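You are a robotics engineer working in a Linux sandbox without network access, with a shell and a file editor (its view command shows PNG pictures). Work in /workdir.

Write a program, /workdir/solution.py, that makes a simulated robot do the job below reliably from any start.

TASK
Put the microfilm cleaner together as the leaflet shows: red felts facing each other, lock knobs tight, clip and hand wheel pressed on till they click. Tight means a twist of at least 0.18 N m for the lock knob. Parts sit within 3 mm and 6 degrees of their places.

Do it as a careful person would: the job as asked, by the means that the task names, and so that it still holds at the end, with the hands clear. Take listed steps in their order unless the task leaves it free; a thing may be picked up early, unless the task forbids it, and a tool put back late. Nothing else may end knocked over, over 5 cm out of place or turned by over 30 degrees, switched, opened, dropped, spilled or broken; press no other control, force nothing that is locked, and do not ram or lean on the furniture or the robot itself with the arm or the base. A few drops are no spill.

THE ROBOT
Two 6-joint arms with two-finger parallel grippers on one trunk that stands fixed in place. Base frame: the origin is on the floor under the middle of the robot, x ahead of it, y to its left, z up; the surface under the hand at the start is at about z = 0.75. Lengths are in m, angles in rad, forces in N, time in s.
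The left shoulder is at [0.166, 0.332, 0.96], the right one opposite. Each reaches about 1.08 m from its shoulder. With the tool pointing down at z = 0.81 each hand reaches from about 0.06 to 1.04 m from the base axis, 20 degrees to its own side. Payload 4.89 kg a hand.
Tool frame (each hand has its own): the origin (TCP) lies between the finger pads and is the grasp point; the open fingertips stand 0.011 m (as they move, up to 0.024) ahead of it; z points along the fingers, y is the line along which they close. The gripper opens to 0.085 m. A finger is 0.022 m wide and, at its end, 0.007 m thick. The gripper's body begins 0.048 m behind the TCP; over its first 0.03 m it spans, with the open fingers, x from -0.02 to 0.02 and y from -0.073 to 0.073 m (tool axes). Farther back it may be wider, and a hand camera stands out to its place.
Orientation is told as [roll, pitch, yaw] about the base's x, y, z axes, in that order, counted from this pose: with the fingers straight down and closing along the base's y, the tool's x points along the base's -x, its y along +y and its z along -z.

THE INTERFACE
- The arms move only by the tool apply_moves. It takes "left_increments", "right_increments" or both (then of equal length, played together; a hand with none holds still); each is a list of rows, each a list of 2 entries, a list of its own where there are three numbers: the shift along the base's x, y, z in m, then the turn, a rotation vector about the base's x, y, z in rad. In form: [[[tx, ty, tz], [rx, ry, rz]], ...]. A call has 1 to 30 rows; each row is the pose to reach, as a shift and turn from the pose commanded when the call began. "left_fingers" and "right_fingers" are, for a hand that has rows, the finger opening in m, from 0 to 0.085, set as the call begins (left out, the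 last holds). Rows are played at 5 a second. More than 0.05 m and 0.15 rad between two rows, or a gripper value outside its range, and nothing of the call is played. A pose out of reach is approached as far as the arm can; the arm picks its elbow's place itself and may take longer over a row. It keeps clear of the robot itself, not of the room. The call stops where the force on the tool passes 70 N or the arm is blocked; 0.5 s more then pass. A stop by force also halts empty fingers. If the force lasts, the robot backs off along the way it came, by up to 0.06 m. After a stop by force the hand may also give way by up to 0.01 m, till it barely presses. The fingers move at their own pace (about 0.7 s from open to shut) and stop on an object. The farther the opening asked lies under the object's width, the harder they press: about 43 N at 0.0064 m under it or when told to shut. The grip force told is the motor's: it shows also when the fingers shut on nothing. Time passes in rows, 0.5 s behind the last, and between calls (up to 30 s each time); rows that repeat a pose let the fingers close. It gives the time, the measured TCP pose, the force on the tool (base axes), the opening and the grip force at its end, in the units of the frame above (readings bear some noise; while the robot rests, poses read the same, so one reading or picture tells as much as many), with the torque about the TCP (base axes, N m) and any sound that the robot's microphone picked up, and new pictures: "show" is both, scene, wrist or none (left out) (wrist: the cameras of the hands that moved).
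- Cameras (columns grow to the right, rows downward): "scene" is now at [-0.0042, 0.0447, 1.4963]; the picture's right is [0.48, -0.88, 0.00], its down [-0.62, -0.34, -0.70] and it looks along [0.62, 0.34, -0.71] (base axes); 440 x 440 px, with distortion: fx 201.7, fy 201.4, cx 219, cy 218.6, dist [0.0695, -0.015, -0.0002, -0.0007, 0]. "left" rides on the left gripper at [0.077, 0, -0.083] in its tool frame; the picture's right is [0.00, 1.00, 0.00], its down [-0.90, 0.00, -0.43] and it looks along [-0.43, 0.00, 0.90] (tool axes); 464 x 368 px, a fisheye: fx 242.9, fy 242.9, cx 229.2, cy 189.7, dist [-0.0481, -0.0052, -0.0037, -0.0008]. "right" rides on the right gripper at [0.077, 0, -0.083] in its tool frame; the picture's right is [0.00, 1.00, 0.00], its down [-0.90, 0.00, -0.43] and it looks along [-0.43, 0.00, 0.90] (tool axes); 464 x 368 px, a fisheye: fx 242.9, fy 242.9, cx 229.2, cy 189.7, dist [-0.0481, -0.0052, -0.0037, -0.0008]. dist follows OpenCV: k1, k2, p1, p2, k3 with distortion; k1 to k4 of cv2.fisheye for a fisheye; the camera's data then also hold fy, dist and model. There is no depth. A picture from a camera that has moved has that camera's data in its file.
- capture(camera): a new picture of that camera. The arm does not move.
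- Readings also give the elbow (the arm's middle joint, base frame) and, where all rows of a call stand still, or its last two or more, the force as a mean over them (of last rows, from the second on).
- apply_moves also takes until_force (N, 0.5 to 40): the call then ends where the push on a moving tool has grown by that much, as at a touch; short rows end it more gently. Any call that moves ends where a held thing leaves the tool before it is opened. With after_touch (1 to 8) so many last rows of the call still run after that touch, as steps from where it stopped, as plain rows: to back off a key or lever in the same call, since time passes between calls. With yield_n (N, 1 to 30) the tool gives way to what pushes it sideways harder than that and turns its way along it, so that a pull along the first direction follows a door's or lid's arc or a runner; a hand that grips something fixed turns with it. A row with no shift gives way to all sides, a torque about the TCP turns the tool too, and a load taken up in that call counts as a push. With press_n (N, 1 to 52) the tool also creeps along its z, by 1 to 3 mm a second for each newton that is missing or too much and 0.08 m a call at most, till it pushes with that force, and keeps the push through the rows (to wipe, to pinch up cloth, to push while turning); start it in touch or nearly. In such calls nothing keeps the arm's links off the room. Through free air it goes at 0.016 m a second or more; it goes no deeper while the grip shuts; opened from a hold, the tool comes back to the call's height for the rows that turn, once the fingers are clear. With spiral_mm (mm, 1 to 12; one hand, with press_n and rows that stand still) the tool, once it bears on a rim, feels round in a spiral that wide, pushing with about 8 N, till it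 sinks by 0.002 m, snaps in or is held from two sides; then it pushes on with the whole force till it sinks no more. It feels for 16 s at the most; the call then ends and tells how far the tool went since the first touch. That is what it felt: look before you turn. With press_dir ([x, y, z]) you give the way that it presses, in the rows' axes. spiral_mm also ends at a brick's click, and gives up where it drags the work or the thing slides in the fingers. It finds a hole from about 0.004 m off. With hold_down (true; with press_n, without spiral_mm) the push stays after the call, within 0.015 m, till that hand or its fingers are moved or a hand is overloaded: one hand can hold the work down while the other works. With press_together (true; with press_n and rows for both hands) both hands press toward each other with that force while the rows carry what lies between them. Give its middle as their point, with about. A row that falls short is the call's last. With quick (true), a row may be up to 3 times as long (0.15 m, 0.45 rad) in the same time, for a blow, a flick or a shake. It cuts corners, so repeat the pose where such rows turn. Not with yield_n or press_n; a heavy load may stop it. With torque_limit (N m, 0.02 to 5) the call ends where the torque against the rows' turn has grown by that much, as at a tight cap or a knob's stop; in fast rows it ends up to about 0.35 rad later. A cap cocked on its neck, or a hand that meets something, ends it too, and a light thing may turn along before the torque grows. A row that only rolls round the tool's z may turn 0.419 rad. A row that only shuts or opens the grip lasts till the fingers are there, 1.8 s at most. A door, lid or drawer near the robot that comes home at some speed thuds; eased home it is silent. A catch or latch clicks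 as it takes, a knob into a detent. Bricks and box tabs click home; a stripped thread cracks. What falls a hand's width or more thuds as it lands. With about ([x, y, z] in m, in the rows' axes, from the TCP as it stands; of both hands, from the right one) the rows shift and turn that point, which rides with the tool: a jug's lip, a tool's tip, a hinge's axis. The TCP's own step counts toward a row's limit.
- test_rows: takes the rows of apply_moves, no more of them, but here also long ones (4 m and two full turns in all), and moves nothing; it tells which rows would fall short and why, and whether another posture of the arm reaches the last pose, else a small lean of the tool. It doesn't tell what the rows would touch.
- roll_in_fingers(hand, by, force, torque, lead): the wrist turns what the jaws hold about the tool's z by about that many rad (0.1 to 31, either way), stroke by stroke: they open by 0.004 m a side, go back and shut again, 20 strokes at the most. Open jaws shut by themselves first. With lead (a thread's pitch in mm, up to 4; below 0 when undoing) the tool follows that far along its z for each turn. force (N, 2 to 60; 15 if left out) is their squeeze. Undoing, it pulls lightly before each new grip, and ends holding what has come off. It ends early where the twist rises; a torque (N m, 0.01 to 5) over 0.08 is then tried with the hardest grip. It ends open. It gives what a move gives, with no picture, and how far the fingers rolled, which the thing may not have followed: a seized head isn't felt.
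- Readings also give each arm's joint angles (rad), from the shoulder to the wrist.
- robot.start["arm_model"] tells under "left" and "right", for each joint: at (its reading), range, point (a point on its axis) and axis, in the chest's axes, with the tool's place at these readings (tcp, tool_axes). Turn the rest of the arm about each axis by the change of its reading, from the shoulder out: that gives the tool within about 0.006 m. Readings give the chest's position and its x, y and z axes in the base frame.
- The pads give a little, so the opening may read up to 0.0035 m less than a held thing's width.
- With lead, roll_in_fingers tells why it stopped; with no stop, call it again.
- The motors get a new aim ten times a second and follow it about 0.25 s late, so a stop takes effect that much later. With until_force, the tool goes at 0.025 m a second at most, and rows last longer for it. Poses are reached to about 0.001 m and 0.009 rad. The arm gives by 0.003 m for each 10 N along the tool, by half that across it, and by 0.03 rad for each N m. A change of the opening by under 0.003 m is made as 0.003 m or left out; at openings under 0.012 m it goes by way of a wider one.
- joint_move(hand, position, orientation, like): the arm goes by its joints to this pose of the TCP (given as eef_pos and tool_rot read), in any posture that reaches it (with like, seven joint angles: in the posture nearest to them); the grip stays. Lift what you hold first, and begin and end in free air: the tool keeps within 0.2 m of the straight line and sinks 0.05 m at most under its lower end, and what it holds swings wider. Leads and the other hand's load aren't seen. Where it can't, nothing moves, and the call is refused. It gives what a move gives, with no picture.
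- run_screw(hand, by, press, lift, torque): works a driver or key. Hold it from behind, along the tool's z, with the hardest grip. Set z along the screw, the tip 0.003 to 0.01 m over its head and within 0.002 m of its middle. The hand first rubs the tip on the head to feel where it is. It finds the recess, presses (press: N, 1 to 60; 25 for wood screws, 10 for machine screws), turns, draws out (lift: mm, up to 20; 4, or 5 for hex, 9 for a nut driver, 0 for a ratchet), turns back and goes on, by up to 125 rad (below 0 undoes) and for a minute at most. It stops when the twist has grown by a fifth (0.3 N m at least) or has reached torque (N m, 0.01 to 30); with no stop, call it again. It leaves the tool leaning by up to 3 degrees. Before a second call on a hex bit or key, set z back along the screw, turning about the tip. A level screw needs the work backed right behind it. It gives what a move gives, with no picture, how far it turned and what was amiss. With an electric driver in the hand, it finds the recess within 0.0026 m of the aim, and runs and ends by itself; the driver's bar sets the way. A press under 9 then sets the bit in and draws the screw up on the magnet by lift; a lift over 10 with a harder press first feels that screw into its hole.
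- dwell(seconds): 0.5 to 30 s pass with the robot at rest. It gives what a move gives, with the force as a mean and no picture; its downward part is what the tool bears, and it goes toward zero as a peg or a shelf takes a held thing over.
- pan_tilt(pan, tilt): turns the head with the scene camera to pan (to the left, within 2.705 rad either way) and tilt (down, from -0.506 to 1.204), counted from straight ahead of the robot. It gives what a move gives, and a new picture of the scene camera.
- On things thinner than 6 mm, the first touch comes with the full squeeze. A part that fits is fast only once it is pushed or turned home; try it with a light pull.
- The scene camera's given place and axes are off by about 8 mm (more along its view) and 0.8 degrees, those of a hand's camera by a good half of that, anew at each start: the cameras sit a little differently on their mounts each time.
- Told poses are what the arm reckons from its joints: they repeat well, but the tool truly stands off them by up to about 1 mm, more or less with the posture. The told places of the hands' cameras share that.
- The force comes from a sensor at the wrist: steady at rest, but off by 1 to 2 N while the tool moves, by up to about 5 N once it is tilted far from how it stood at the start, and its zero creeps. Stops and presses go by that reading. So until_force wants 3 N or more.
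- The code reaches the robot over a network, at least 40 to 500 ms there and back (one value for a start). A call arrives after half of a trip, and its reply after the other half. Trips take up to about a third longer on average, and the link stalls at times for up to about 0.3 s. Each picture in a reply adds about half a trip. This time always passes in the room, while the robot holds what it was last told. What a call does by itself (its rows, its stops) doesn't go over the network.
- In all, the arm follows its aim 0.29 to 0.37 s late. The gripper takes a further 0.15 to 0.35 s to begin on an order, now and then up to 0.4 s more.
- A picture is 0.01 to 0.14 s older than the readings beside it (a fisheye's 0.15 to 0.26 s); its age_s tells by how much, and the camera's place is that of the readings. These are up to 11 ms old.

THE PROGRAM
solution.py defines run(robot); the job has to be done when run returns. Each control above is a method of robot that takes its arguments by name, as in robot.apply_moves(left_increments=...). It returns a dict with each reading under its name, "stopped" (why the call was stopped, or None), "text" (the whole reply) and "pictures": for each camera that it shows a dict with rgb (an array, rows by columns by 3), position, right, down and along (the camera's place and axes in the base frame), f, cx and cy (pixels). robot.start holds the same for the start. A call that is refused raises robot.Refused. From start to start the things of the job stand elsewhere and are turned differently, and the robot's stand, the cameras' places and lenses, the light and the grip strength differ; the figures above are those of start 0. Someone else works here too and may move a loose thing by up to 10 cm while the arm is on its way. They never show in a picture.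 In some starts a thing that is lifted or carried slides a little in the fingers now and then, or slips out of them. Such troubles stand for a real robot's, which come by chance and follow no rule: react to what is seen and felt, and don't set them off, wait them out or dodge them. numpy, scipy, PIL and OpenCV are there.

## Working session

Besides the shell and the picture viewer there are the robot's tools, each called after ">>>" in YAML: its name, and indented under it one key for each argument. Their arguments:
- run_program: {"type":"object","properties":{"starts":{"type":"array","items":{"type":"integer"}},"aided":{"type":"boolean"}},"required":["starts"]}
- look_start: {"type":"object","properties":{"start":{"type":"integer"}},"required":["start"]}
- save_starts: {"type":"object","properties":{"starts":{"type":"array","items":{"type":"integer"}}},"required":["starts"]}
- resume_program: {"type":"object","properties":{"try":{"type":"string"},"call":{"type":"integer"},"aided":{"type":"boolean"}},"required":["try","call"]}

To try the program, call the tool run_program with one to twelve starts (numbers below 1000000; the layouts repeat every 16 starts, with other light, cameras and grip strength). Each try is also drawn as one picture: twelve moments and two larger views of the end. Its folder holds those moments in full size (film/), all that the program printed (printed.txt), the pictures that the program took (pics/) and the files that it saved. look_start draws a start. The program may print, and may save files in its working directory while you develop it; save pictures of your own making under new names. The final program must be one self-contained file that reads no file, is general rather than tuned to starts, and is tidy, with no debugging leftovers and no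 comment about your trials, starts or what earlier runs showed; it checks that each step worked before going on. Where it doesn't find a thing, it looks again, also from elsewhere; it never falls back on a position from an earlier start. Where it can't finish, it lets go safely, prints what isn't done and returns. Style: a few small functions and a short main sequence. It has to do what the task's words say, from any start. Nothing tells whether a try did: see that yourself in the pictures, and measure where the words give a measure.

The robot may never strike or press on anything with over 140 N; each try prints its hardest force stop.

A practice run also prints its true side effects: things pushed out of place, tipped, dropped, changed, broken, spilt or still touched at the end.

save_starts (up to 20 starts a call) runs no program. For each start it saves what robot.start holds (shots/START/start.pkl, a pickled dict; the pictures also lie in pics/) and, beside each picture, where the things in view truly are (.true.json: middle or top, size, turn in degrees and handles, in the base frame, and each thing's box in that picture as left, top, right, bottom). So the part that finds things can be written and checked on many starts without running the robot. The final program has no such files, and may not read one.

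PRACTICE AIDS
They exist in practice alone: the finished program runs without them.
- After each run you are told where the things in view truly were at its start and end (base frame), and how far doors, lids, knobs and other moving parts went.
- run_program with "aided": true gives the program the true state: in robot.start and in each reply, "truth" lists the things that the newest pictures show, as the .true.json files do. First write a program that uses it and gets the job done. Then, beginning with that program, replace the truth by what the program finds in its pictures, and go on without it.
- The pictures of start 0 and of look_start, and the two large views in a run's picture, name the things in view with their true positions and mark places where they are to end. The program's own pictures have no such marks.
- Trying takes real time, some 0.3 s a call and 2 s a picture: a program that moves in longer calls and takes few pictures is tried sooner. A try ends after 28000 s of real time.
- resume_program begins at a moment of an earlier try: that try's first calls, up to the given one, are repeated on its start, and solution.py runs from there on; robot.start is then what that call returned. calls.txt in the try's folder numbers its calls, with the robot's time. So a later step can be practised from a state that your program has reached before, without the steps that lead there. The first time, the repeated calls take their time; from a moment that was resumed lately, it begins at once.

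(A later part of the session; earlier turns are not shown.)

>>> run_program:
  starts: [3016,3017,3018,3019,3020,3021,3022,3023,3024,3025,3026,3027]

```text
start 3016: the program ran to its end; ended at 781 s after 426 calls; force stops 0; side effects: none; picture: runs/037_start3016/film.png
truly, at the start (base frame, m): film platter middle [0.691, 0.583, 0.769], turned -85.0 degrees; film platter middle [0.748, 0.034, 0.769], turned -80.0 degrees; film roll middle [0.509, 0.032, 0.767], turned -1.0 degrees; empty core middle [0.899, 0.793, 0.767], turned -111.0 degrees; guide roller middle [0.922, 0.607, 0.77], turned -100.0 degrees; dust roller middle [0.555, 0.761, 0.769], turned 6.0 degrees; felt pad block middle [0.509, 0.229, 0.77], turned -79.0 degrees; felt pad block middle [0.658, 0.091, 0.77], turned 127.0 degrees; lock knob middle [0.686, 0.791, 0.759], turned 94.0 degrees; lock knob middle [0.857, 0.074, 0.759], turned 152.0 degrees; pad clip middle [0.766, 0.73, 0.756], turned -175.0 degrees; hand wheel middle [0.852, -0.099, 0.77], turned 127.0 degrees; cleaner deck middle [0.66, 0.35, 0.79], turned -90.0 degrees
truly, at the end (base frame, m): film platter middle [0.692, 0.435, 0.802], turned -90.0 degrees; film platter middle [0.692, 0.265, 0.802], turned -91.0 degrees; film roll middle [0.692, 0.435, 0.803], turned 15.0 degrees; empty core middle [0.692, 0.265, 0.803], turned -140.0 degrees; guide roller middle [0.606, 0.28, 0.803], turned -83.0 degrees; dust roller middle [0.606, 0.46, 0.802], turned -10.0 degrees; felt pad block middle [0.616, 0.355, 0.8], turned 90.0 degrees; felt pad block middle [0.596, 0.355, 0.8], turned -90.0 degrees; lock knob middle [0.693, 0.435, 0.831], turned 164.0 degrees; lock knob middle [0.693, 0.265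, 0.831], turned -166.0 degrees; pad clip middle [0.606, 0.355, 0.827], turned -90.0 degrees; hand wheel middle [0.606, 0.224, 0.803], turned -91.0 degrees; cleaner deck middle [0.66, 0.35, 0.79], turned -90.0 degrees; leaflet middle [0.879, 0.35, 0.883], turned -90.0 degrees
truly, parts that move: lamp three post turns from -25 (shut) to 25 (open) degrees: 0 at the start, 0 to 0 on the way, 0 at the end; lamp three shade turns from -50 (shut) to 50 (open) degrees: 0 at the start, 0 to 0 on the way, 0 at the end
The cleaner is put together.

start 3017: the program ran to its end; ended at 748 s after 346 calls; force stops 0; side effects: none; picture: runs/037_start3017/film.png
truly, at the start (base frame, m): film platter middle [0.502, 0.652, 0.769], turned -119.0 degrees; film platter middle [0.784, -0.058, 0.769], turned -155.0 degrees; film roll middle [0.487, 0.151, 0.767], turned -82.0 degrees; empty core middle [0.451, 0.85, 0.767], turned 83.0 degrees; guide roller middle [0.695, 0.649, 0.77], turned -53.0 degrees; dust roller middle [0.647, 0.794, 0.769], turned 161.0 degrees; felt pad block middle [0.625, 0.072, 0.77], turned 152.0 degrees; felt pad block middle [0.73, 0.055, 0.77], turned 82.0 degrees; lock knob middle [0.526, 0.778, 0.759], turned -15.0 degrees; lock knob middle [0.677, 0.17, 0.759], turned 95.0 degrees; pad clip middle [0.749, 0.857, 0.756], turned -87.0 degrees; hand wheel middle [0.492, 0.069, 0.77], turned -98.0 degrees; cleaner deck middle [0.61, 0.4, 0.79], turned -90.0 degrees; leaflet middle [0.822, 0.379, 0.883], turned -92.0 degrees
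truly, at the end (base frame, m): film platter middle [0.642, 0.486, 0.802], turned -180.0 degrees; film platter middle [0.643, 0.315, 0.802], turned -90.0 degrees; film roll middle [0.642, 0.486, 0.803], turned -48.0 degrees; empty core middle [0.642, 0.315, 0.803], turned 19.0 degrees; guide roller middle [0.556, 0.33, 0.803], turned -16.0 degrees; dust roller middle [0.555, 0.51, 0.802], turned 141.0 degrees; felt pad block middle [0.566, 0.405, 0.8], turned 90.0 degrees; felt pad block middle [0.546, 0.405, 0.8], turned -90.0 degrees; lock knob middle [0.643, 0.485, 0.831], turned 52.0 degrees; lock knob middle [0.643, 0.315, 0.831], turned -161.0 degrees; pad clip middle [0.556, 0.405, 0.827], turned -90.0 degrees; hand wheel middle [0.556, 0.274, 0.803], turned -91.0 degrees; cleaner deck middle [0.61, 0.4, 0.79], turned -90.0 degrees; leaflet middle [0.822, 0.379, 0.883], turned -92.0 degrees
truly, parts that move: lamp three post turns from -25 (shut) to 25 (open) degrees: 0 at the start, 0 to 0 on the way, 0 at the end
empty core: the part is no longer where it was seen
The cleaner is put together.

start 3018: the program ran to its end; ended at 632 s after 353 calls; force stops 0; side effects: none; picture: runs/037_start3018/film.png
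truly, at the start (base frame, m): film platter middle [0.699, 0.678, 0.769], turned -90.0 degrees; film platter middle [0.665, 0.075, 0.769], turned -102.0 degrees; film roll middle [0.544, -0.069, 0.767], turned 133.0 degrees; empty core middle [0.543, 0.795, 0.767], turned 69.0 degrees; guide roller middle [0.66, 0.801, 0.77], turned 178.0 degrees; dust roller middle [0.428, 0.656, 0.769], turned 175.0 degrees; felt pad block middle [0.621, -0.016, 0.77], turned 104.0 degrees; felt pad block middle [0.76, 0.105, 0.77], turned -148.0 degrees; lock knob middle [0.791, 0.745, 0.759], turned 52.0 degrees; lock knob middle [0.83, 0.064, 0.759], turned -72.0 degrees; pad clip middle [0.575, 0.921, 0.756], turned 13.0 degrees; hand wheel middle [0.42, 0.261, 0.77], turned 45.0 degrees; cleaner deck middle [0.61, 0.4, 0.79], turned -90.0 degrees
truly, at the end (base frame, m): film platter middle [0.642, 0.485, 0.802], turned -89.0 degrees; film platter middle [0.643, 0.315, 0.802], turned -90.0 degrees; film roll middle [0.642, 0.485, 0.803], turned -155.0 degrees; empty core middle [0.643, 0.314, 0.803], turned 16.0 degrees; guide roller middle [0.556, 0.33, 0.803], turned -168.0 degrees; dust roller middle [0.556, 0.51, 0.802], turned -150.0 degrees; felt pad block middle [0.545, 0.405, 0.8], turned -89.0 degrees; felt pad block middle [0.566, 0.405, 0.8], turned 91.0 degrees; lock knob middle [0.642, 0.485, 0.831], turned 141.0 degrees; lock knob middle [0.642, 0.315, 0.831], turned 48.0 degrees; pad clip middle [0.555, 0.405, 0.827], turned 90.0 degrees; hand wheel middle [0.555, 0.274, 0.803], turned -90.0 degrees; cleaner deck middle [0.609, 0.4, 0.79], turned -90.0 degrees; leaflet middle [0.829, 0.4, 0.883], turned -90.0 degrees
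truly, parts that move: lamp three post turns from -25 (shut) to 25 (open) degrees: 0 at the start, 0 to 0 on the way, 0 at the end; lamp three shade turns from -50 (shut) to 50 (open) degrees: 0 at the start, 0 to 0 on the way, 0 at the end
far felt: the arm was stopped in row 26 (left hand): the held thing left the tool; the commanded pose is now the measured one
dust roller: the arm was stopped in row 5 (left hand): the held thing left the tool; the commanded pose is now the measured one
The cleaner is put together.

start 3019: the program ran to its end; ended at 770 s after 372 calls; force stops 0; side effects: none; picture: runs/037_start3019/film.png
truly, at the start (base frame, m): film platter middle [0.695, 0.672, 0.769], turned -110.0 degrees; film platter middle [0.629, 0.084, 0.769], turned -74.0 degrees; film roll middle [0.486, 0.044, 0.767], turned -14.0 degrees; empty core middle [0.462, 0.68, 0.767], turned -106.0 degrees; guide roller middle [0.564, 0.629, 0.77], turned 10.0 degrees; dust roller middle [0.602, 0.875, 0.769], turned -102.0 degrees; felt pad block middle [0.497, 0.198, 0.77], turned -130.0 degrees; felt pad block middle [0.826, 0.048, 0.77], turned -43.0 degrees; lock knob middle [0.871, 0.718, 0.759], turned -157.0 degrees; lock knob middle [0.747, -0.017, 0.759], turned -65.0 degrees; pad clip middle [0.678, 0.846, 0.756], turned 94.0 degrees; hand wheel middle [0.753, 0.059, 0.77], turned 109.0 degrees; cleaner deck middle [0.61, 0.4, 0.79], turned -90.0 degrees
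truly, at the end (base frame, m): film platter middle [0.643, 0.485, 0.802], turned -1.0 degrees; film platter middle [0.643, 0.315, 0.802], turned -90.0 degrees; film roll middle [0.642, 0.485, 0.803], turned 36.0 degrees; empty core middle [0.643, 0.315, 0.803], turned -166.0 degrees; guide roller middle [0.556, 0.33, 0.803], turned 24.0 degrees; dust roller middle [0.555, 0.51, 0.802], turned -115.0 degrees; felt pad block middle [0.567, 0.405, 0.8], turned 90.0 degrees; felt pad block middle [0.545, 0.405, 0.8], turned -90.0 degrees; lock knob middle [0.643, 0.485, 0.831], turned -67.0 degrees; lock knob middle [0.643, 0.315, 0.831], turned 69.0 degrees; pad clip middle [0.556, 0.405, 0.827], turned 90.0 degrees; hand wheel middle [0.556, 0.274, 0.803], turned -88.0 degrees; cleaner deck middle [0.61, 0.4, 0.79], turned -90.0 degrees; leaflet middle [0.829, 0.4, 0.883], turned -90.0 degrees
truly, parts that move: lamp three post turns from -25 (shut) to 25 (open) degrees: 0 at the start, 0 to 0 on the way, 0 at the end; lamp three shade turns from -50 (shut) to 50 (open) degrees: 0 at the start, 0 to 0 on the way, 0 at the end
feed platter: the part is no longer where it was seen
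The cleaner is put together.

start 3020: the program ran to its end; ended at 702 s after 374 calls; force stops 0; side effects: none; picture: runs/037_start3020/film.png
truly, at the start (base frame, m): film platter middle [0.688, 0.688, 0.769], turned -3.0 degrees; film platter middle [0.495, 0.129, 0.769], turned 108.0 degrees; film roll middle [0.757, 0.016, 0.767], turned 131.0 degrees; empty core middle [0.533, 0.743, 0.767], turned 12.0 degrees; guide roller middle [0.888, 0.706, 0.77], turned -28.0 degrees; dust roller middle [0.449, 0.577, 0.769], turned -150.0 degrees; felt pad block middle [0.637, -0.017, 0.77], turned -66.0 degrees; felt pad block middle [0.632, 0.095, 0.77], turned 12.0 degrees; lock knob middle [0.57, 0.857, 0.759], turned -20.0 degrees; lock knob middle [0.704, -0.077, 0.759], turned -158.0 degrees; pad clip middle [0.765, 0.887, 0.756], turned 130.0 degrees; hand wheel middle [0.789, 0.107, 0.77], turned 94.0 degrees
truly, at the end (base frame, m): film platter middle [0.643, 0.484, 0.802], turned 0.0 degrees; film platter middle [0.642, 0.314, 0.802], turned 90.0 degrees; film roll middle [0.642, 0.484, 0.803], turned -168.0 degrees; empty core middle [0.643, 0.314, 0.803], turned -37.0 degrees; guide roller middle [0.556, 0.33, 0.803], turned -90.0 degrees; dust roller middle [0.556, 0.51, 0.802], turned -172.0 degrees; felt pad block middle [0.545, 0.404, 0.8], turned -90.0 degrees; felt pad block middle [0.567, 0.405, 0.8], turned 90.0 degrees; lock knob middle [0.643, 0.485, 0.831], turned 57.0 degrees; lock knob middle [0.643, 0.315, 0.831], turned -15.0 degrees; pad clip middle [0.556, 0.405, 0.827], turned 90.0 degrees; hand wheel middle [0.556, 0.274, 0.803], turned -89.0 degrees; cleaner deck middle [0.61, 0.4, 0.79],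 turned -90.0 degrees; leaflet middle [0.829, 0.4, 0.883], turned -90.0 degrees
truly, parts that move: lamp three post turns from -25 (shut) to 25 (open) degrees: 0 at the start, 0 to 0 on the way, 0 at the end; lamp three shade turns from -50 (shut) to 50 (open) degrees: 0 at the start, 0 to 0 on the way, 0 at the end
guide roller: the arm was stopped in row 11 (left hand): the held thing left the tool; the commanded pose is now the measured one
The cleaner is put together.

start 3021: the program ran to its end; ended at 801 s after 369 calls; force stops 0; side effects: none; picture: runs/037_start3021/film.png
truly, at the start (base frame, m): film platter middle [0.724, 0.624, 0.769], turned -102.0 degrees; film platter middle [0.724, 0.09, 0.769], turned -78.0 degrees; film roll middle [0.489, 0.044, 0.767], turned -26.0 degrees; empty core middle [0.838, 0.629, 0.767], turned -73.0 degrees; guide roller middle [0.621, 0.736, 0.77], turned 39.0 degrees; dust roller middle [0.742, 0.727, 0.769], turned -42.0 degrees; felt pad block middle [0.856, 0.045, 0.77], turned -73.0 degrees; felt pad block middle [0.51, 0.133, 0.77], turned -163.0 degrees; lock knob middle [0.782, 0.808, 0.759], turned 8.0 degrees; lock knob middle [0.564, -0.028, 0.759], turned -23.0 degrees; pad clip middle [0.529, 0.655, 0.756], turned 157.0 degrees; hand wheel middle [0.821, -0.084, 0.77], turned 70.0 degrees; cleaner deck middle [0.66, 0.35, 0.79], turned -90.0 degrees
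truly, at the end (base frame, m): film platter middle [0.693, 0.435, 0.802], turned -91.0 degrees; film platter middle [0.692, 0.265, 0.802], turned -89.0 degrees; film roll middle [0.693, 0.434, 0.803], turned -13.0 degrees; empty core middle [0.693, 0.265, 0.803], turned -19.0 degrees; guide roller middle [0.606, 0.28, 0.803], turned -46.0 degrees; dust roller middle [0.606, 0.46, 0.802], turned -39.0 degrees; felt pad block middle [0.596, 0.355, 0.8], turned -90.0 degrees; felt pad block middle [0.617, 0.355, 0.8], turned 91.0 degrees; lock knob middle [0.693, 0.435, 0.831], turned 76.0 degrees; lock knob middle [0.693, 0.265, 0.831], turned 113.0 degrees; pad clip middle [0.606, 0.355, 0.827], turned -90.0 degrees; hand wheel middle [0.606, 0.224, 0.803], turned -90.0 degrees; cleaner deck middle [0.66, 0.35, 0.79], turned -90.0 degrees; leaflet middle [0.879, 0.35, 0.883], turned -90.0 degrees
truly, parts that move: lamp three post turns from -25 (shut) to 25 (open) degrees: 0 at the start, 0 to 0 on the way, 0 at the end; lamp three shade turns from -50 (shut) to 50 (open) degrees: 0 at the start, 0 to 0 on the way, 0 at the end
The cleaner is put together.

start 3022: the program ran to its end; ended at 1202 s after 508 calls; force stops 0; side effects: none; picture: runs/037_start3022/film.png
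truly, at the start (base frame, m): film platter middle [0.854, 0.747, 0.769], turned -163.0 degrees; film platter middle [0.783, 0.056, 0.769], turned -78.0 degrees; film roll middle [0.78, -0.148, 0.767], turned 39.0 degrees; empty core middle [0.525, 0.76, 0.767], turned -21.0 degrees; guide roller middle [0.501, 0.669, 0.77], turned -121.0 degrees; dust roller middle [0.764, 0.637, 0.769], turned 136.0 degrees; felt pad block middle [0.621, 0.144, 0.77], turned -116.0 degrees; felt pad block middle [0.825, -0.037, 0.77], turned -77.0 degrees; lock knob middle [0.616, 0.611, 0.759], turned -74.0 degrees; lock knob middle [0.567, 0.069, 0.759], turned 125.0 degrees; pad clip middle [0.624, 0.841, 0.756], turned -94.0 degrees; hand wheel middle [0.685, -0.105, 0.77], turned -117.0 degrees; cleaner deck middle [0.66, 0.35, 0.79], turned -90.0 degrees
truly, at the end (base frame, m): film platter middle [0.693, 0.435, 0.802], turned -180.0 degrees; film platter middle [0.693, 0.265, 0.802], turned -95.0 degrees; film roll middle [0.692, 0.435, 0.803], turned 76.0 degrees; empty core middle [0.693, 0.265, 0.803], turned 30.0 degrees; guide roller middle [0.606, 0.28, 0.803], turned 134.0 degrees; dust roller middle [0.606, 0.46, 0.802], turned 142.0 degrees; felt pad block middle [0.616, 0.355, 0.8], turned -90.0 degrees; felt pad block middle [0.595, 0.355, 0.8], turned -90.0 degrees; lock knob middle [0.693, 0.435, 0.831], turned 6.0 degrees; lock knob middle [0.693, 0.265, 0.831], turned -93.0 degrees; pad clip middle [0.606, 0.355, 0.827], turned -90.0 degrees; hand wheel middle [0.606, 0.224, 0.803], turned -93.0 degrees; cleaner deck middle [0.66, 0.35, 0.79], turned -90.0 degrees; leaflet middle [0.879, 0.35, 0.883], turned -90.0 degrees
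truly, parts that move: lamp three post turns from -25 (shut) to 25 (open) degrees: 0 at the start, 0 to 0 on the way, 0 at the end; lamp three shade turns from -50 (shut) to 50 (open) degrees: 0 at the start, 0 to 0 on the way, 0 at the end
empty core: the arm was stopped in row 25 (left hand): the held thing left the tool; the commanded pose is now the measured one
empty core: the part has shifted in the fingers
far felt: the arm was stopped in row 4 (left hand): the held thing left the tool; the commanded pose is now the measured one
far felt: the part is no longer where it was seen
far felt: the part is no longer where it was seen
The cleaner is put together.

start 3023: the program ran to its end; ended at 586 s after 329 calls; force stops 0; side effects: none; picture: runs/037_start3023/film.png
truly, at the start (base frame, m): film platter middle [0.717, 0.697, 0.769], turned -108.0 degrees; film platter middle [0.824, 0.028, 0.769], turned -25.0 degrees; film roll middle [0.635, -0.093, 0.767], turned -139.0 degrees; empty core middle [0.552, 0.749, 0.767], turned -111.0 degrees; guide roller middle [0.698, 0.802, 0.77], turned -115.0 degrees; dust roller middle [0.451, 0.687, 0.769], turned 179.0 degrees; felt pad block middle [0.659, 0.078, 0.77], turned 54.0 degrees; felt pad block middle [0.589, 0.04, 0.77], turned 130.0 degrees; lock knob middle [0.434, 0.511, 0.759], turned -125.0 degrees; lock knob middle [0.474, 0.159, 0.759], turned -133.0 degrees; pad clip middle [0.8, 0.902, 0.756], turned -172.0 degrees; hand wheel middle [0.395, 0.253, 0.77], turned 19.0 degrees; cleaner deck middle [0.61, 0.4, 0.79], turned -90.0 degrees
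truly, at the end (base frame, m): film platter middle [0.643, 0.485, 0.802], turned -89.0 degrees; film platter middle [0.643, 0.315, 0.802], turned 0.0 degrees; film roll middle [0.642, 0.485, 0.803], turned -77.0 degrees; empty core middle [0.643, 0.315, 0.803], turned -139.0 degrees; guide roller middle [0.556, 0.33, 0.803], turned -76.0 degrees; dust roller middle [0.555, 0.51, 0.802], turned 175.0 degrees; felt pad block middle [0.567, 0.405, 0.8], turned 90.0 degrees; felt pad block middle [0.546, 0.405, 0.8], turned -90.0 degrees; lock knob middle [0.643, 0.485, 0.831], turned -31.0 degrees; lock knob middle [0.643, 0.315, 0.831], turned -21.0 degrees; pad clip middle [0.556, 0.405, 0.827], turned -90.0 degrees; hand wheel middle [0.556, 0.274, 0.803], turned -90.0 degrees; cleaner deck middle [0.61, 0.4, 0.79], turned -90.0 degrees; leaflet middle [0.819, 0.394, 0.883], turned -89.0 degrees
truly, parts that move: lamp three post turns from -25 (shut) to 25 (open) degrees: 0 at the start, 0 to 0 on the way, 0 at the end
The cleaner is put together.

start 3024: the program ran to its end; ended at 872 s after 446 calls; force stops 0; side effects: none; picture: runs/037_start3024/film.png
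truly, at the start (base frame, m): film platter middle [0.908, 0.858, 0.769], turned 105.0 degrees; film platter middle [0.75, 0.143, 0.769], turned -54.0 degrees; film roll middle [0.491, 0.044, 0.767], turned 169.0 degrees; empty core middle [0.66, 0.8, 0.767], turned -84.0 degrees; guide roller middle [0.633, 0.858, 0.77], turned -70.0 degrees; dust roller middle [0.574, 0.742, 0.769], turned -138.0 degrees; felt pad block middle [0.661, 0.04, 0.77], turned 31.0 degrees; felt pad block middle [0.573, 0.225, 0.77], turned 165.0 degrees; lock knob middle [0.919, 0.723, 0.759], turned -88.0 degrees; lock knob middle [0.432, 0.191, 0.759], turned -23.0 degrees; pad clip middle [0.749, 0.744, 0.756], turned -78.0 degrees; hand wheel middle [0.926, 0.13, 0.77], turned -61.0 degrees; cleaner deck middle [0.66, 0.45, 0.79], turned -90.0 degrees
truly, at the end (base frame, m): film platter middle [0.693, 0.535, 0.802], turned 90.0 degrees; film platter middle [0.693, 0.364, 0.802], turned 1.0 degrees; film roll middle [0.692, 0.535, 0.803], turned -115.0 degrees; empty core middle [0.692, 0.365, 0.803], turned -163.0 degrees; guide roller middle [0.605, 0.38, 0.803], turned -50.0 degrees; dust roller middle [0.606, 0.56, 0.802], turned 84.0 degrees; felt pad block middle [0.595, 0.454, 0.8], turned -90.0 degrees; felt pad block middle [0.616, 0.455, 0.8], turned 90.0 degrees; lock knob middle [0.693, 0.365, 0.831], turned 58.0 degrees; lock knob middle [0.693, 0.535, 0.831], turned 102.0 degrees; pad clip middle [0.606, 0.455, 0.827], turned -90.0 degrees; hand wheel middle [0.606, 0.324, 0.803], turned -91.0 degrees; cleaner deck middle [0.66, 0.45, 0.79], turned -90.0 degrees; leaflet middle [0.879, 0.45, 0.883], turned -90.0 degrees
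truly, parts that move: lamp three post turns from -25 (shut) to 25 (open) degrees: 0 at the start, 0 to 0 on the way, 0 at the end; lamp three shade turns from -50 (shut) to 50 (open) degrees: 0 at the start, 0 to 0 on the way, 0 at the end
feed platter: the arm was stopped in row 20 (left hand): the held thing left the tool; the commanded pose is now the measured one
The cleaner is put together.

start 3025: the program ran to its end; ended at 636 s after 326 calls; force stops 0; side effects: none; picture: runs/037_start3025/film.png
truly, at the start (base frame, m): film platter middle [0.413, 0.614, 0.769], turned 2.0 degrees; film platter middle [0.612, -0.071, 0.769], turned -86.0 degrees; film roll middle [0.766, -0.063, 0.767], turned -51.0 degrees; empty core middle [0.644, 0.568, 0.767], turned 101.0 degrees; guide roller middle [0.854, 0.641, 0.77], turned -143.0 degrees; dust roller middle [0.763, 0.755, 0.769], turned 7.0 degrees; felt pad block middle [0.435, 0.097, 0.77], turned -23.0 degrees; felt pad block middle [0.718, 0.027, 0.77], turned -7.0 degrees; lock knob middle [0.631, 0.693, 0.759], turned -117.0 degrees; lock knob middle [0.578, -0.182, 0.759], turned -143.0 degrees; pad clip middle [0.751, 0.605, 0.756], turned 41.0 degrees; hand wheel middle [0.637, 0.084, 0.77], turned -160.0 degrees; cleaner deck middle [0.61, 0.3, 0.79], turned -90.0 degrees; leaflet middle [0.816, 0.293, 0.883], turned -89.0 degrees
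truly, at the end (base frame, m): film platter middle [0.643, 0.385, 0.802], turned 0.0 degrees; film platter middle [0.643, 0.215, 0.802], turned -90.0 degrees; film roll middle [0.642, 0.385, 0.803], turned -31.0 degrees; empty core middle [0.643, 0.215, 0.803], turned 72.0 degrees; guide roller middle [0.555, 0.23, 0.803], turned 133.0 degrees; dust roller middle [0.556, 0.41, 0.802], turned -24.0 degrees; felt pad block middle [0.566, 0.305, 0.8], turned 90.0 degrees; felt pad block middle [0.545, 0.305, 0.8], turned -90.0 degrees; lock knob middle [0.643, 0.385, 0.831], turned -47.0 degrees; lock knob middle [0.643, 0.215, 0.831], turned -7.0 degrees; pad clip middle [0.556, 0.305, 0.827], turned 90.0 degrees; hand wheel middle [0.556, 0.174, 0.803], turned -92.0 degrees; cleaner deck middle [0.61, 0.3, 0.79], turned -90.0 degrees; leaflet middle [0.816, 0.293, 0.883], turned -89.0 degrees
truly, parts that move: lamp three post turns from -25 (shut) to 25 (open) degrees: 0 at the start, 0 to 0 on the way, 0 at the end; lamp three shade turns from -50 (shut) to 50 (open) degrees: 0 at the start, 0 to 0 on the way, 0 at the end
The cleaner is put together.

start 3026: the program ran to its end; ended at 851 s after 376 calls; force stops 0; side effects: none; picture: runs/037_start3026/film.png
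truly, at the start (base frame, m): film platter middle [0.635, 0.695, 0.769], turned -97.0 degrees; film platter middle [0.788, -0.007, 0.769], turned 1.0 degrees; film roll middle [0.666, -0.015, 0.767], turned 18.0 degrees; empty core middle [0.478, 0.822, 0.767], turned -37.0 degrees; guide roller middle [0.661, 0.828, 0.77], turned -112.0 degrees; dust roller middle [0.893, 0.731, 0.769], turned 58.0 degrees; felt pad block middle [0.509, -0.004, 0.77], turned -22.0 degrees; felt pad block middle [0.656, 0.168, 0.77], turned 173.0 degrees; lock knob middle [0.465, 0.603, 0.759], turned 72.0 degrees; lock knob middle [0.588, 0.179, 0.759], turned 143.0 degrees; pad clip middle [0.52, 0.715, 0.756], turned -46.0 degrees; hand wheel middle [0.659, 0.076, 0.77], turned -157.0 degrees; cleaner deck middle [0.61, 0.4, 0.79], turned -90.0 degrees
truly, at the end (base frame, m): film platter middle [0.642, 0.485, 0.802], turned -90.0 degrees; film platter middle [0.643, 0.315, 0.802], turned 0.0 degrees; film roll middle [0.642, 0.484, 0.803], turned 57.0 degrees; empty core middle [0.643, 0.315, 0.803], turned -78.0 degrees; guide roller middle [0.556, 0.33, 0.803], turned -88.0 degrees; dust roller middle [0.555, 0.51, 0.802], turned 62.0 degrees; felt pad block middle [0.546, 0.404, 0.8], turned -90.0 degrees; felt pad block middle [0.567, 0.404, 0.8], turned 90.0 degrees; lock knob middle [0.643, 0.485, 0.831], turned 163.0 degrees; lock knob middle [0.643, 0.315, 0.831], turned -97.0 degrees; pad clip middle [0.556, 0.405, 0.827], turned -90.0 degrees; hand wheel middle [0.556, 0.274, 0.803], turned -92.0 degrees; cleaner deck middle [0.61, 0.4, 0.79], turned -90.0 degrees; leaflet middle [0.829, 0.4, 0.883], turned -90.0 degrees
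truly, parts that move: lamp three post turns from -25 (shut) to 25 (open) degrees: 0 at the start, 0 to 0 on the way, 0 at the end; lamp three shade turns from -50 (shut) to 50 (open) degrees: 0 at the start, 0 to 0 on the way, 0 at the end
The cleaner is put together.

start 3027: the program ran to its end; ended at 898 s after 505 calls; force stops 0; side effects: none; picture: runs/037_start3027/film.png
truly, at the start (base frame, m): film platter middle [0.677, 0.724, 0.769], turned -120.0 degrees; film platter middle [0.683, 0.098, 0.769], turned -63.0 degrees; film roll middle [0.447, 0.3, 0.767], turned 128.0 degrees; empty core middle [0.433, 0.54, 0.767], turned -177.0 degrees; guide roller middle [0.47, 0.786, 0.77], turned -153.0 degrees; dust roller middle [0.663, 0.86, 0.769], turned -171.0 degrees; felt pad block middle [0.886, 0.131, 0.77], turned 104.0 degrees; felt pad block middle [0.685, -0.048, 0.77], turned -4.0 degrees; lock knob middle [0.875, 0.665, 0.759], turned -164.0 degrees; lock knob middle [0.825, -0.011, 0.759], turned -142.0 degrees; pad clip middle [0.76, 0.906, 0.756], turned -139.0 degrees; hand wheel middle [0.571, 0.021, 0.77], turned -10.0 degrees; cleaner deck middle [0.61, 0.4, 0.79], turned -90.0 degrees
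truly, at the end (base frame, m): film platter middle [0.642, 0.485, 0.802], turned 180.0 degrees; film platter middle [0.643, 0.315, 0.802], turned 0.0 degrees; film roll middle [0.642, 0.484, 0.803], turned 150.0 degrees; empty core middle [0.642, 0.315, 0.803], turned 137.0 degrees; guide roller middle [0.556, 0.33, 0.803], turned -141.0 degrees; dust roller middle [0.555, 0.51, 0.802], turned 180.0 degrees; felt pad block middle [0.566, 0.405, 0.8], turned -90.0 degrees; felt pad block middle [0.545, 0.405, 0.8], turned -90.0 degrees; lock knob middle [0.643, 0.485, 0.831], turned 56.0 degrees; lock knob middle [0.643, 0.315, 0.831], turned -19.0 degrees; pad clip middle [0.556, 0.405, 0.827], turned -90.0 degrees; hand wheel middle [0.556, 0.274, 0.803], turned -90.0 degrees; cleaner deck middle [0.61, 0.4, 0.79], turned -90.0 degrees; leaflet middle [0.829, 0.4, 0.883], turned -90.0 degrees
truly, parts that move: lamp three post turns from -25 (shut) to 25 (open) degrees: 0 at the start, 0 to 0 on the way, 0 at the end; lamp three shade turns from -50 (shut) to 50 (open) degrees: 0 at the start, 0 to 0 on the way, 0 at the end
far felt: the arm was stopped in row 20 (left hand): the held thing left the tool; the commanded pose is now the measured one
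hand wheel: the part is no longer where it was seen
The cleaner is put together.
```

```bash
cd /workdir; ls; ls runs | tail -5; wc -l src/*; cat runs/037_start3022/printed.txt; cat runs/037_start3027/printed.txt
```

```text
dev
good_032.py
lay.py
pics
runs
shots
solution.py
src
src_bak_029
start0
037_start3023
037_start3024
037_start3025
037_start3026
037_start3027
  214 src/a_model.py
  197 src/b_arm.py
   72 src/c_view.py
  120 src/d_deck.py
   75 src/e_fit.py
  292 src/f_find.py
  125 src/g_look.py
  256 src/h_take.py
  161 src/i_steps.py
   52 src/j_main.py
 1564 total
empty core: the arm was stopped in row 25 (left hand): the held thing left the tool; the commanded pose is now the measured one
empty core: the part has shifted in the fingers
far felt: the arm was stopped in row 4 (left hand): the held thing left the tool; the commanded pose is now the measured one
far felt: the part is no longer where it was seen
far felt: the part is no longer where it was seen
The cleaner is put together.
far felt: the arm was stopped in row 20 (left hand): the held thing left the tool; the commanded pose is now the measured one
hand wheel: the part is no longer where it was seen
The cleaner is put together.
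```

```bash
cd /workdir; cat src/f_*.py
```

```text
# ---------------------------------------------------------------- finding parts

# each material in shade and in light, and how far its tint may stray from that line
COLOURS = {
    'table': ((52, 37, 31), (112, 90, 80), 0.035), 'deck': ((70, 92, 86), (150, 172, 164), 0.04),
    'grey': ((66, 63, 57), (245, 244, 239), 0.057), 'dark': ((26, 24, 24), (24, 9, 5), 0.12),
    'yellow': ((123, 92, 16), (245, 237, 155), 0.08), 'brass': ((105, 89, 57), (240, 230, 185), 0.055),
    'orange': ((150, 80, 30), (252, 195, 129), 0.09), 'red': ((90, 12, 10), (201, 140, 138), 0.09),
    'blue': ((8, 32, 80), (135, 182, 237), 0.14),
}
LARGEST_FIRST = ['film platter', 'hand wheel', 'empty core', 'pad clip', 'dust roller', 'lock knob', 'film roll',
                 'felt pad block', 'guide roller']


def tint(rgb):
    return np.log(np.float32(rgb) + 8) @ np.float32([[1, 0, 0.067], [-1, 1, 0.067], [0, -1, 0.067]])


@lru_cache(8)
def colour_votes(view):
    """For each material and pixel, from -1 (it is another) to 1 (it is this one)."""
    tints, costs = tint(blur(view.balanced, 0.7)), []
    for shade, light, width in COLOURS.values():
        offset, line = tints - tint(shade), tint(light) - tint(shade)
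        offset -= (offset @ line / (line @ line)).clip(0, 1)[..., None] * line
        costs.append(1.25 * np.log1p((offset ** 2).sum(-1) / width ** 2) + np.log(width))
    best, second = np.sort(costs, 0)[:2]
    floors = np.array([-0.1 if name == 'dark' else -1 for name in COLOURS])[:, None, None]
    return (np.where(costs == best, second, best) - costs).clip(floors, 1).astype(np.float32) * view.clear


def table_top(bench, view, deck=DECK):
    """One at the pixels that show the table and what stands on it, but for the leaflet and these solids of the deck."""
    mask, width = np.zeros_like(view.clear), (inverse(bench.deck) @ bench.divider)[0, 3] / MM + 400
    view.paint(mask, bench.divider, [box(width, 1360, -31, -30, x=-width / 2)], 1)
    view.paint(mask, bench.leaflet, [box(297, 420, -1, 0, x=148.5)])
    view.paint(mask, bench.leaflet @ inverse(LEAFLET_SLOPE), [box(220, 420, -1, 0, x=110)])
    view.paint(mask, bench.deck, deck)
    return mask


def look(bench):
    view = bench.hand.look()
    view.table = view.clear * table_top(bench, view)
    return view


def evidence(bench, view, deck=DECK, known=()):
    """The view's colour votes, wiped off the table and on these solids of the deck.

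    Where a known part shows, only votes for other colours than its own are kept: something may stand before it.
    """
    votes = colour_votes(view) * cv2.erode(table_top(bench, view, deck), np.ones((5, 5)))
    for part in [*bench.fitted, *known]:
        for s in part.kind.solids:
            mask = np.zeros_like(view.clear)
            view.paint(mask, part.T, [s], 1)
            covered = cv2.dilate(mask, np.ones((5, 5))) > 0
            votes[:, covered] = votes[:, covered].clip(0) * [[name != s.colour] for name in COLOURS]
    return votes


@lru_cache(None)
def surface(name):
    """Points spread over a part's outside: their places, normals, areas and materials.

    What lies off its middle, and so tells which way it faces, counts threefold.
    """
    kind, rows = KINDS[name], []
    for s in kind.solids:
        (a, b, c), colour = s.half * (1.7 if s.centre[0] > 5 * MM else 1), list(COLOURS).index(s.colour)
        counts = np.clip(s.half / (2.5 * MM), [4, 4, 1], [10, 10, 5]).round()
        xs, ys, zs = ((np.arange(n) + 0.5) / n * 2 - 1 for n in counts)
        rows += [(s.centre + s.half * [x, y, end], [0, 0, end], 4 * a * b / len(xs) / len(ys), colour)
                 for x, y, end in product(xs, ys, (-1, 1)) if not s.round or np.hypot(x, y) < 0.97]
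        rows += [(p, normal, (PI * a / 4 if s.round else abs(normal @ [b, a, 0])) * c / len(zs), colour)
                 for z in zs for p, normal in zip(*rim(s, s.centre[2] + z * s.half[2], 16))]
    points, normals, areas, colours = (np.array(column) for column in zip(*rows))
    outside = (distance(kind.solids, points + normals * 0.3 * MM) > 0) & (distance(kind.holes, points) > 0.1 * MM)
    return points[outside], normals[outside], areas[outside], colours[outside]


def colour_areas(name, poses, views, votes):
    """For each pose and point of the part's outside, the area that shows: in its own colour, or negative if not."""
    points, normals, areas, colours = surface(name)
    axes = poses[:, :3, :3].transpose(0, 2, 1)
    points, normals, shown = points @ axes + poses[:, None, :3, 3], normals @ axes, 0
    for view, vote in zip(views, votes):
        facing = (normals * unit(view.place - points)).sum(-1).clip(0) * areas
        pixels = view.project(points).round().astype(int).clip(0, np.array(vote.shape[:0:-1]) - 1)
        shown = shown + facing * vote[colours, pixels[..., 1], pixels[..., 0]] / len(views)
    return shown


def colour_share(part, views):
    """From -1 to 1, how well the views show the part's colours; a small patch of another colour counts much."""
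    votes = [colour_votes(view) for view in views]
    seen = [np.broadcast_to(view.clear, vote.shape) for view, vote in zip(views, votes)]
    own, whole = (np.bincount(surface(part.name)[3], colour_areas(part.name, part.T[None], views, images)[0])
                  for images in (votes, seen))
    weights = whole ** 0.3
    return weights @ (own / (whole + 1e-9)) / (weights.sum() + 1e-9)


def hot_spots(bench, part, views, votes, heights):
    """The places where most of the part's colours show in all the views, the clearest first."""
    spots = apply(bench.deck, grid(np.arange(-0.4, 0.4, 0.006), np.arange(-0.68, 0.68, 0.006), heights - DECK_HEIGHT))
    spots = spots[unit(views[0].place - spots)[:, 2] > 0.65]
    colours, size = np.unique(surface(part.name)[3]), min(part.radius, 0.025)
    heat = np.mean([sample(blur(vote[colours].max(0).clip(0), 120 * size / (view.place[2] - TABLE_Z)),
                           view.project(spots)) for view, vote in zip(views, votes)], 0)
    for _ in range(5):
        if heat.max(initial=0) > 0.15:
            spot = spots[heat.argmax()]
            heat[np.linalg.norm((spots - spot)[:, :2], axis=1) < part.radius + 0.02] = 0
            yield spot


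def attitudes(kind, tumbled):
    """Ways in which a part may stand, or with tumbled also lie."""
    spins = np.arange(0, 2 * PI / kind.symmetry, PI / 4) if kind.symmetry else [0]
    tips = np.arange(1, 4 if kind.reversible else 7) * PI / 6 if tumbled else []
    return np.array([pose(yaw=spin + turn) for spin in spins for turn in (0, PI / 8)]
                    + [pose(yaw=turn, pitch=tip) @ pose(yaw=spin)
                       for tip, spin, turn in product(tips, spins, np.arange(0, 2 * PI, PI / 6))])


def place_by_colour(part, spot, views, votes, tumbled):
    """Poses near the spot in which the part's colours fill the views, the best first, and the area that this shows."""
    def area(poses):
        return colour_areas(part.name, poses @ to_foot, views, votes).sum(1)

    def best_of_each(groups):
        nearness = sum(1 / ((view.place - groups[..., :3, 3]) ** 2).sum(-1) for view in views)
        scores = np.array([area(poses) for poses in groups]) * nearness
        order = np.argsort(-scores.max(1))[:40]
        return groups[order, scores.argmax(1)[order]]

    chance, to_foot = np.random.default_rng(0), pose(z=-part.height / 2)
    steps = np.linspace(-1, 1, 3 if tumbled else 5) * max(0.6 * part.radius, 0.012)
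    best = best_of_each(pose(*(spot + grid(steps, steps)).T) @ attitudes(part.kind, tumbled)[:, None])
    spread = np.array([6 * MM, 6 * MM, 6 * MM * tumbled, 0.3, 0.15 * tumbled, 0.15 * tumbled])
    for scale in np.geomspace(1, 0.2, 9 if tumbled else 4):
        nudges = chance.normal(size=(6, len(best), 13)) * spread[:, None, None] * scale * (np.arange(13) > 0)
        best = best_of_each(pose(*nudges[:3]) @ best[:, None] @ pose(0, 0, 0, *nudges[3:]))
    return best @ to_foot, area(best[:1])[0]


def place_by_edges(part, T, view):
    """The pose level with T and near it at which the part's edges lie on the picture's."""
    slope = np.hypot(*np.gradient(blur(np.sqrt(view.rgb + 10), 1), axis=(0, 1))).max(2)
    points = edge_points(view, part.kind, T)[0]
    return best_match(view, slope * view.clear, points, np.ones(len(points)), [T], min(part.radius, 0.03), 2 * MM)[1]


def in_sight(part, view):
    return view.blocked(apply(part.T, part.hull)).mean() < 0.25


def sunk(bench, part):
    """How deep the part would lie in the table or the deck."""
    hull = apply(part.T, part.hull)
    return max(TABLE_Z - hull[:, 2].min(), -distance(DECK[:1], apply(inverse(bench.deck), hull)).min())


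def best_fit(name, starts, views, spread):
    """The part that fits the views best from one of these poses, and the share of its edges that match."""
    fits = [fit(Part(name, T), views, spread) for T in starts]
    T, match = max(fits, key=lambda f: 2 * f[1] + colour_share(Part(name, f[0]), views))
    return Part(name, T, views=views), match


def shows_well(part, match):
    """The more of a part's edges match, the less of its colours need show."""
    least = np.interp(match, (0.44, 0.5, 0.68, 0.72), (0.55, 0.4, 0.22, -0.1))
    return match > 0.44 and colour_share(part, part.views) > least


def sightings(bench, name, views, votes, tumbled=False):
    """The parts of this name that the views show; the votes that a clear one accounts for are wiped."""
    model, whole = Part(name, np.eye(4)), surface(name)[2].sum()
    heights = np.arange(0.012, 0.08, 0.014) if tumbled else np.array([model.height / 2])
    for spot in hot_spots(bench, model, views, votes, heights):
        (first, *others), area = place_by_colour(model, spot, views, votes, tumbled)
        if area < whole * (0.012 if name == 'film roll' else 0.04 if tumbled else 0.06):
            continue
        starts = [T @ pose(yaw=turn) for T in (first, place_by_edges(model, first, views[0]))
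                  for turn in ((0, 0.5, 1) if name == 'film platter' else (0,))]
        part, match = best_fit(name, starts + others, views, FREE if tumbled else ON_TABLE)
        part.score = match ** 4 * max(area, 0.1 * whole) / np.linalg.norm(views[0].place - part.T[:3, 3]) ** 3
        for view, vote in zip(views, votes) if match > 0.62 else ():
            mask = np.ones_like(view.clear)
            view.paint(mask, part.T, part.kind.solids)
            vote *= cv2.erode(mask, np.ones((3, 3)))
        likely = shows_well(part, match) and sunk(bench, part) < 0.008 if tumbled else match > 0.5
        if likely and sum(in_sight(part, view) for view in views) > len(views) / 2:
            yield part


def gone(part, view):
    return in_sight(part, view) and colour_share(part, [view]) < 0 and fit(part, [view], ON_TABLE)[1] < 0.4


def observe(bench, view):
    """Brings the list of loose parts up to date with the view; returns those that it shows afresh."""
    votes = [evidence(bench, view)]
    bench.loose = [part for part in bench.loose if not gone(part, view)]
    for name in LARGEST_FIRST:
        for part in sightings(bench, name, [view], votes):
            rivals = [other for other in bench.loose if other.overlaps(part)]
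            if all(other.score < part.score for other in rivals):
                bench.loose = [other for other in bench.loose if other not in rivals] + [part]
    return [part for part in bench.loose if view in part.views]


def unhidden(bench, part, view):
    """The view without the pixels at which the parts of other steps stand before this part."""
    view, reach = copy(view), np.linalg.norm(view.place - part.middle())
    view.clear = view.clear.copy()
    for other in bench.trail.values():
        if other.step is not part.step and np.linalg.norm(view.place - other.middle()) < reach - 0.005:
            view.paint(view.clear, other.T, other.kind.solids)
    return view


def find_in_place(bench, step, views):
    """The step's part if the views show it on its pin or in its slot, however it is turned there."""
    least = 0.33 if bench.hand.fast else 0.48       # a part that was felt to be fast need not show so well
    seat, best, top = bench.deck @ step.seat, None, 3 * least
    model = Part(step.name, seat, step=step)
    views = [unhidden(bench, model, view) for view in views if in_sight(model, view)]
    heights, spread = ({0, step.rest}, ON_PIN) if len(views) > 1 else ({0}, ON_TABLE)
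    yaws = np.arange(0, 2 * PI, PI / 12) if step.name == 'hand wheel' else [0]
    for z, yaw in product(heights, yaws) if views else ():
        T, match = fit(Part(step.name, seat @ pose(z=z, yaw=yaw)), views, spread)
        part = Part(step.name, T, step=step)
        score = 2 * match + colour_share(part, views)
        if match > least and score > top and apart(T, seat) < step.rest + 0.004:
            best, top, part.views = part, score, views
    return best


def settle(part, last):
    """Tidies the measured pose of a part that may have fallen; its top lies as before, or away from where it was."""
    T, lead = part.T, last.T[:2, 2] + (part.middle() - last.middle())[:2]
    if part.kind.reversible and (T[2, 2] if abs(T[2, 2]) > 0.5 else T[:2, 2] @ lead) < 0:
        T = part.flipped(T)
    if tilt_of(T) < 0.1:
        T = pose(*T[:3, 3], yaw_of(T))
    elif not part.kind.symmetry:
        T = T @ pose(yaw=np.arctan2(T[2, 1], T[2, 0]))
    for level in (TABLE_Z, TABLE_Z + DECK_HEIGHT):
        if apart(T, part.resting(T, level)) < 2.5 * MM:
            T = part.resting(T, level)
    part.T = T


def check_bore(knob):
    """Turns a knob's measured pose end for end if its dark bore shows at the wrong end."""
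    middle, ring, vote = grid(*[np.linspace(-3, 3, 5) * MM] * 2), outline(disc(18, 0, 0), 1, 12), 0
    for view, (end, sign) in product(knob.views, ((knob.T @ pose(roll=PI), -1), (knob.T @ pose(z=knob.height), 1))):
        if end[:3, 2] @ unit(view.place - end[:3, 3]) > 0.4 and not view.blocked(apply(end, ring)).any():
            inner, outer = (sample(view.rgb[..., 0], view.project(apply(end, points))) for points in (middle, ring))
            vote += sign * (0.65 - inner.min() / (np.median(outer) + 1))
    if vote > 0:
        knob.T = fit(Part(knob.name, knob.flipped(knob.T)), knob.views, ON_PIN)[0]


def still_there(part, views):
    """Whether several views show the part as it was last seen; refines its pose."""
    seen, match = best_fit(part.name, [part.T], views, ON_TABLE)
    if not shows_well(seen, match):
        return False
    part.T, part.views = seen.T, seen.views
    return True


def observe_closely(bench, step, views):
    """The loose parts for the step that several views of a spot show, however they lie."""
    last = bench.trail.get(step.words)
    near = [part for part in bench.loose if part is not last and sum(in_sight(part, view) for view in views) > 1]
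    sure, fresh = [part for part in near if still_there(part, views)], []
    votes = [evidence(bench, view, PINS, sure) for view in views]
    for part in sorted(sightings(bench, step.name, views, votes, True), key=lambda part: -part.score):
        if all(np.linalg.norm(part.middle() - other.middle()) > min(part.radius, 0.03) for other in sure + fresh):
            settle(part, last or part)
            fresh.append(part)
    kept = [part for part in bench.loose if part in sure or part is not last and not any(map(part.overlaps, fresh))]
    bench.loose = kept + fresh
    return [part for part in sure + fresh if part.name == step.name]
```

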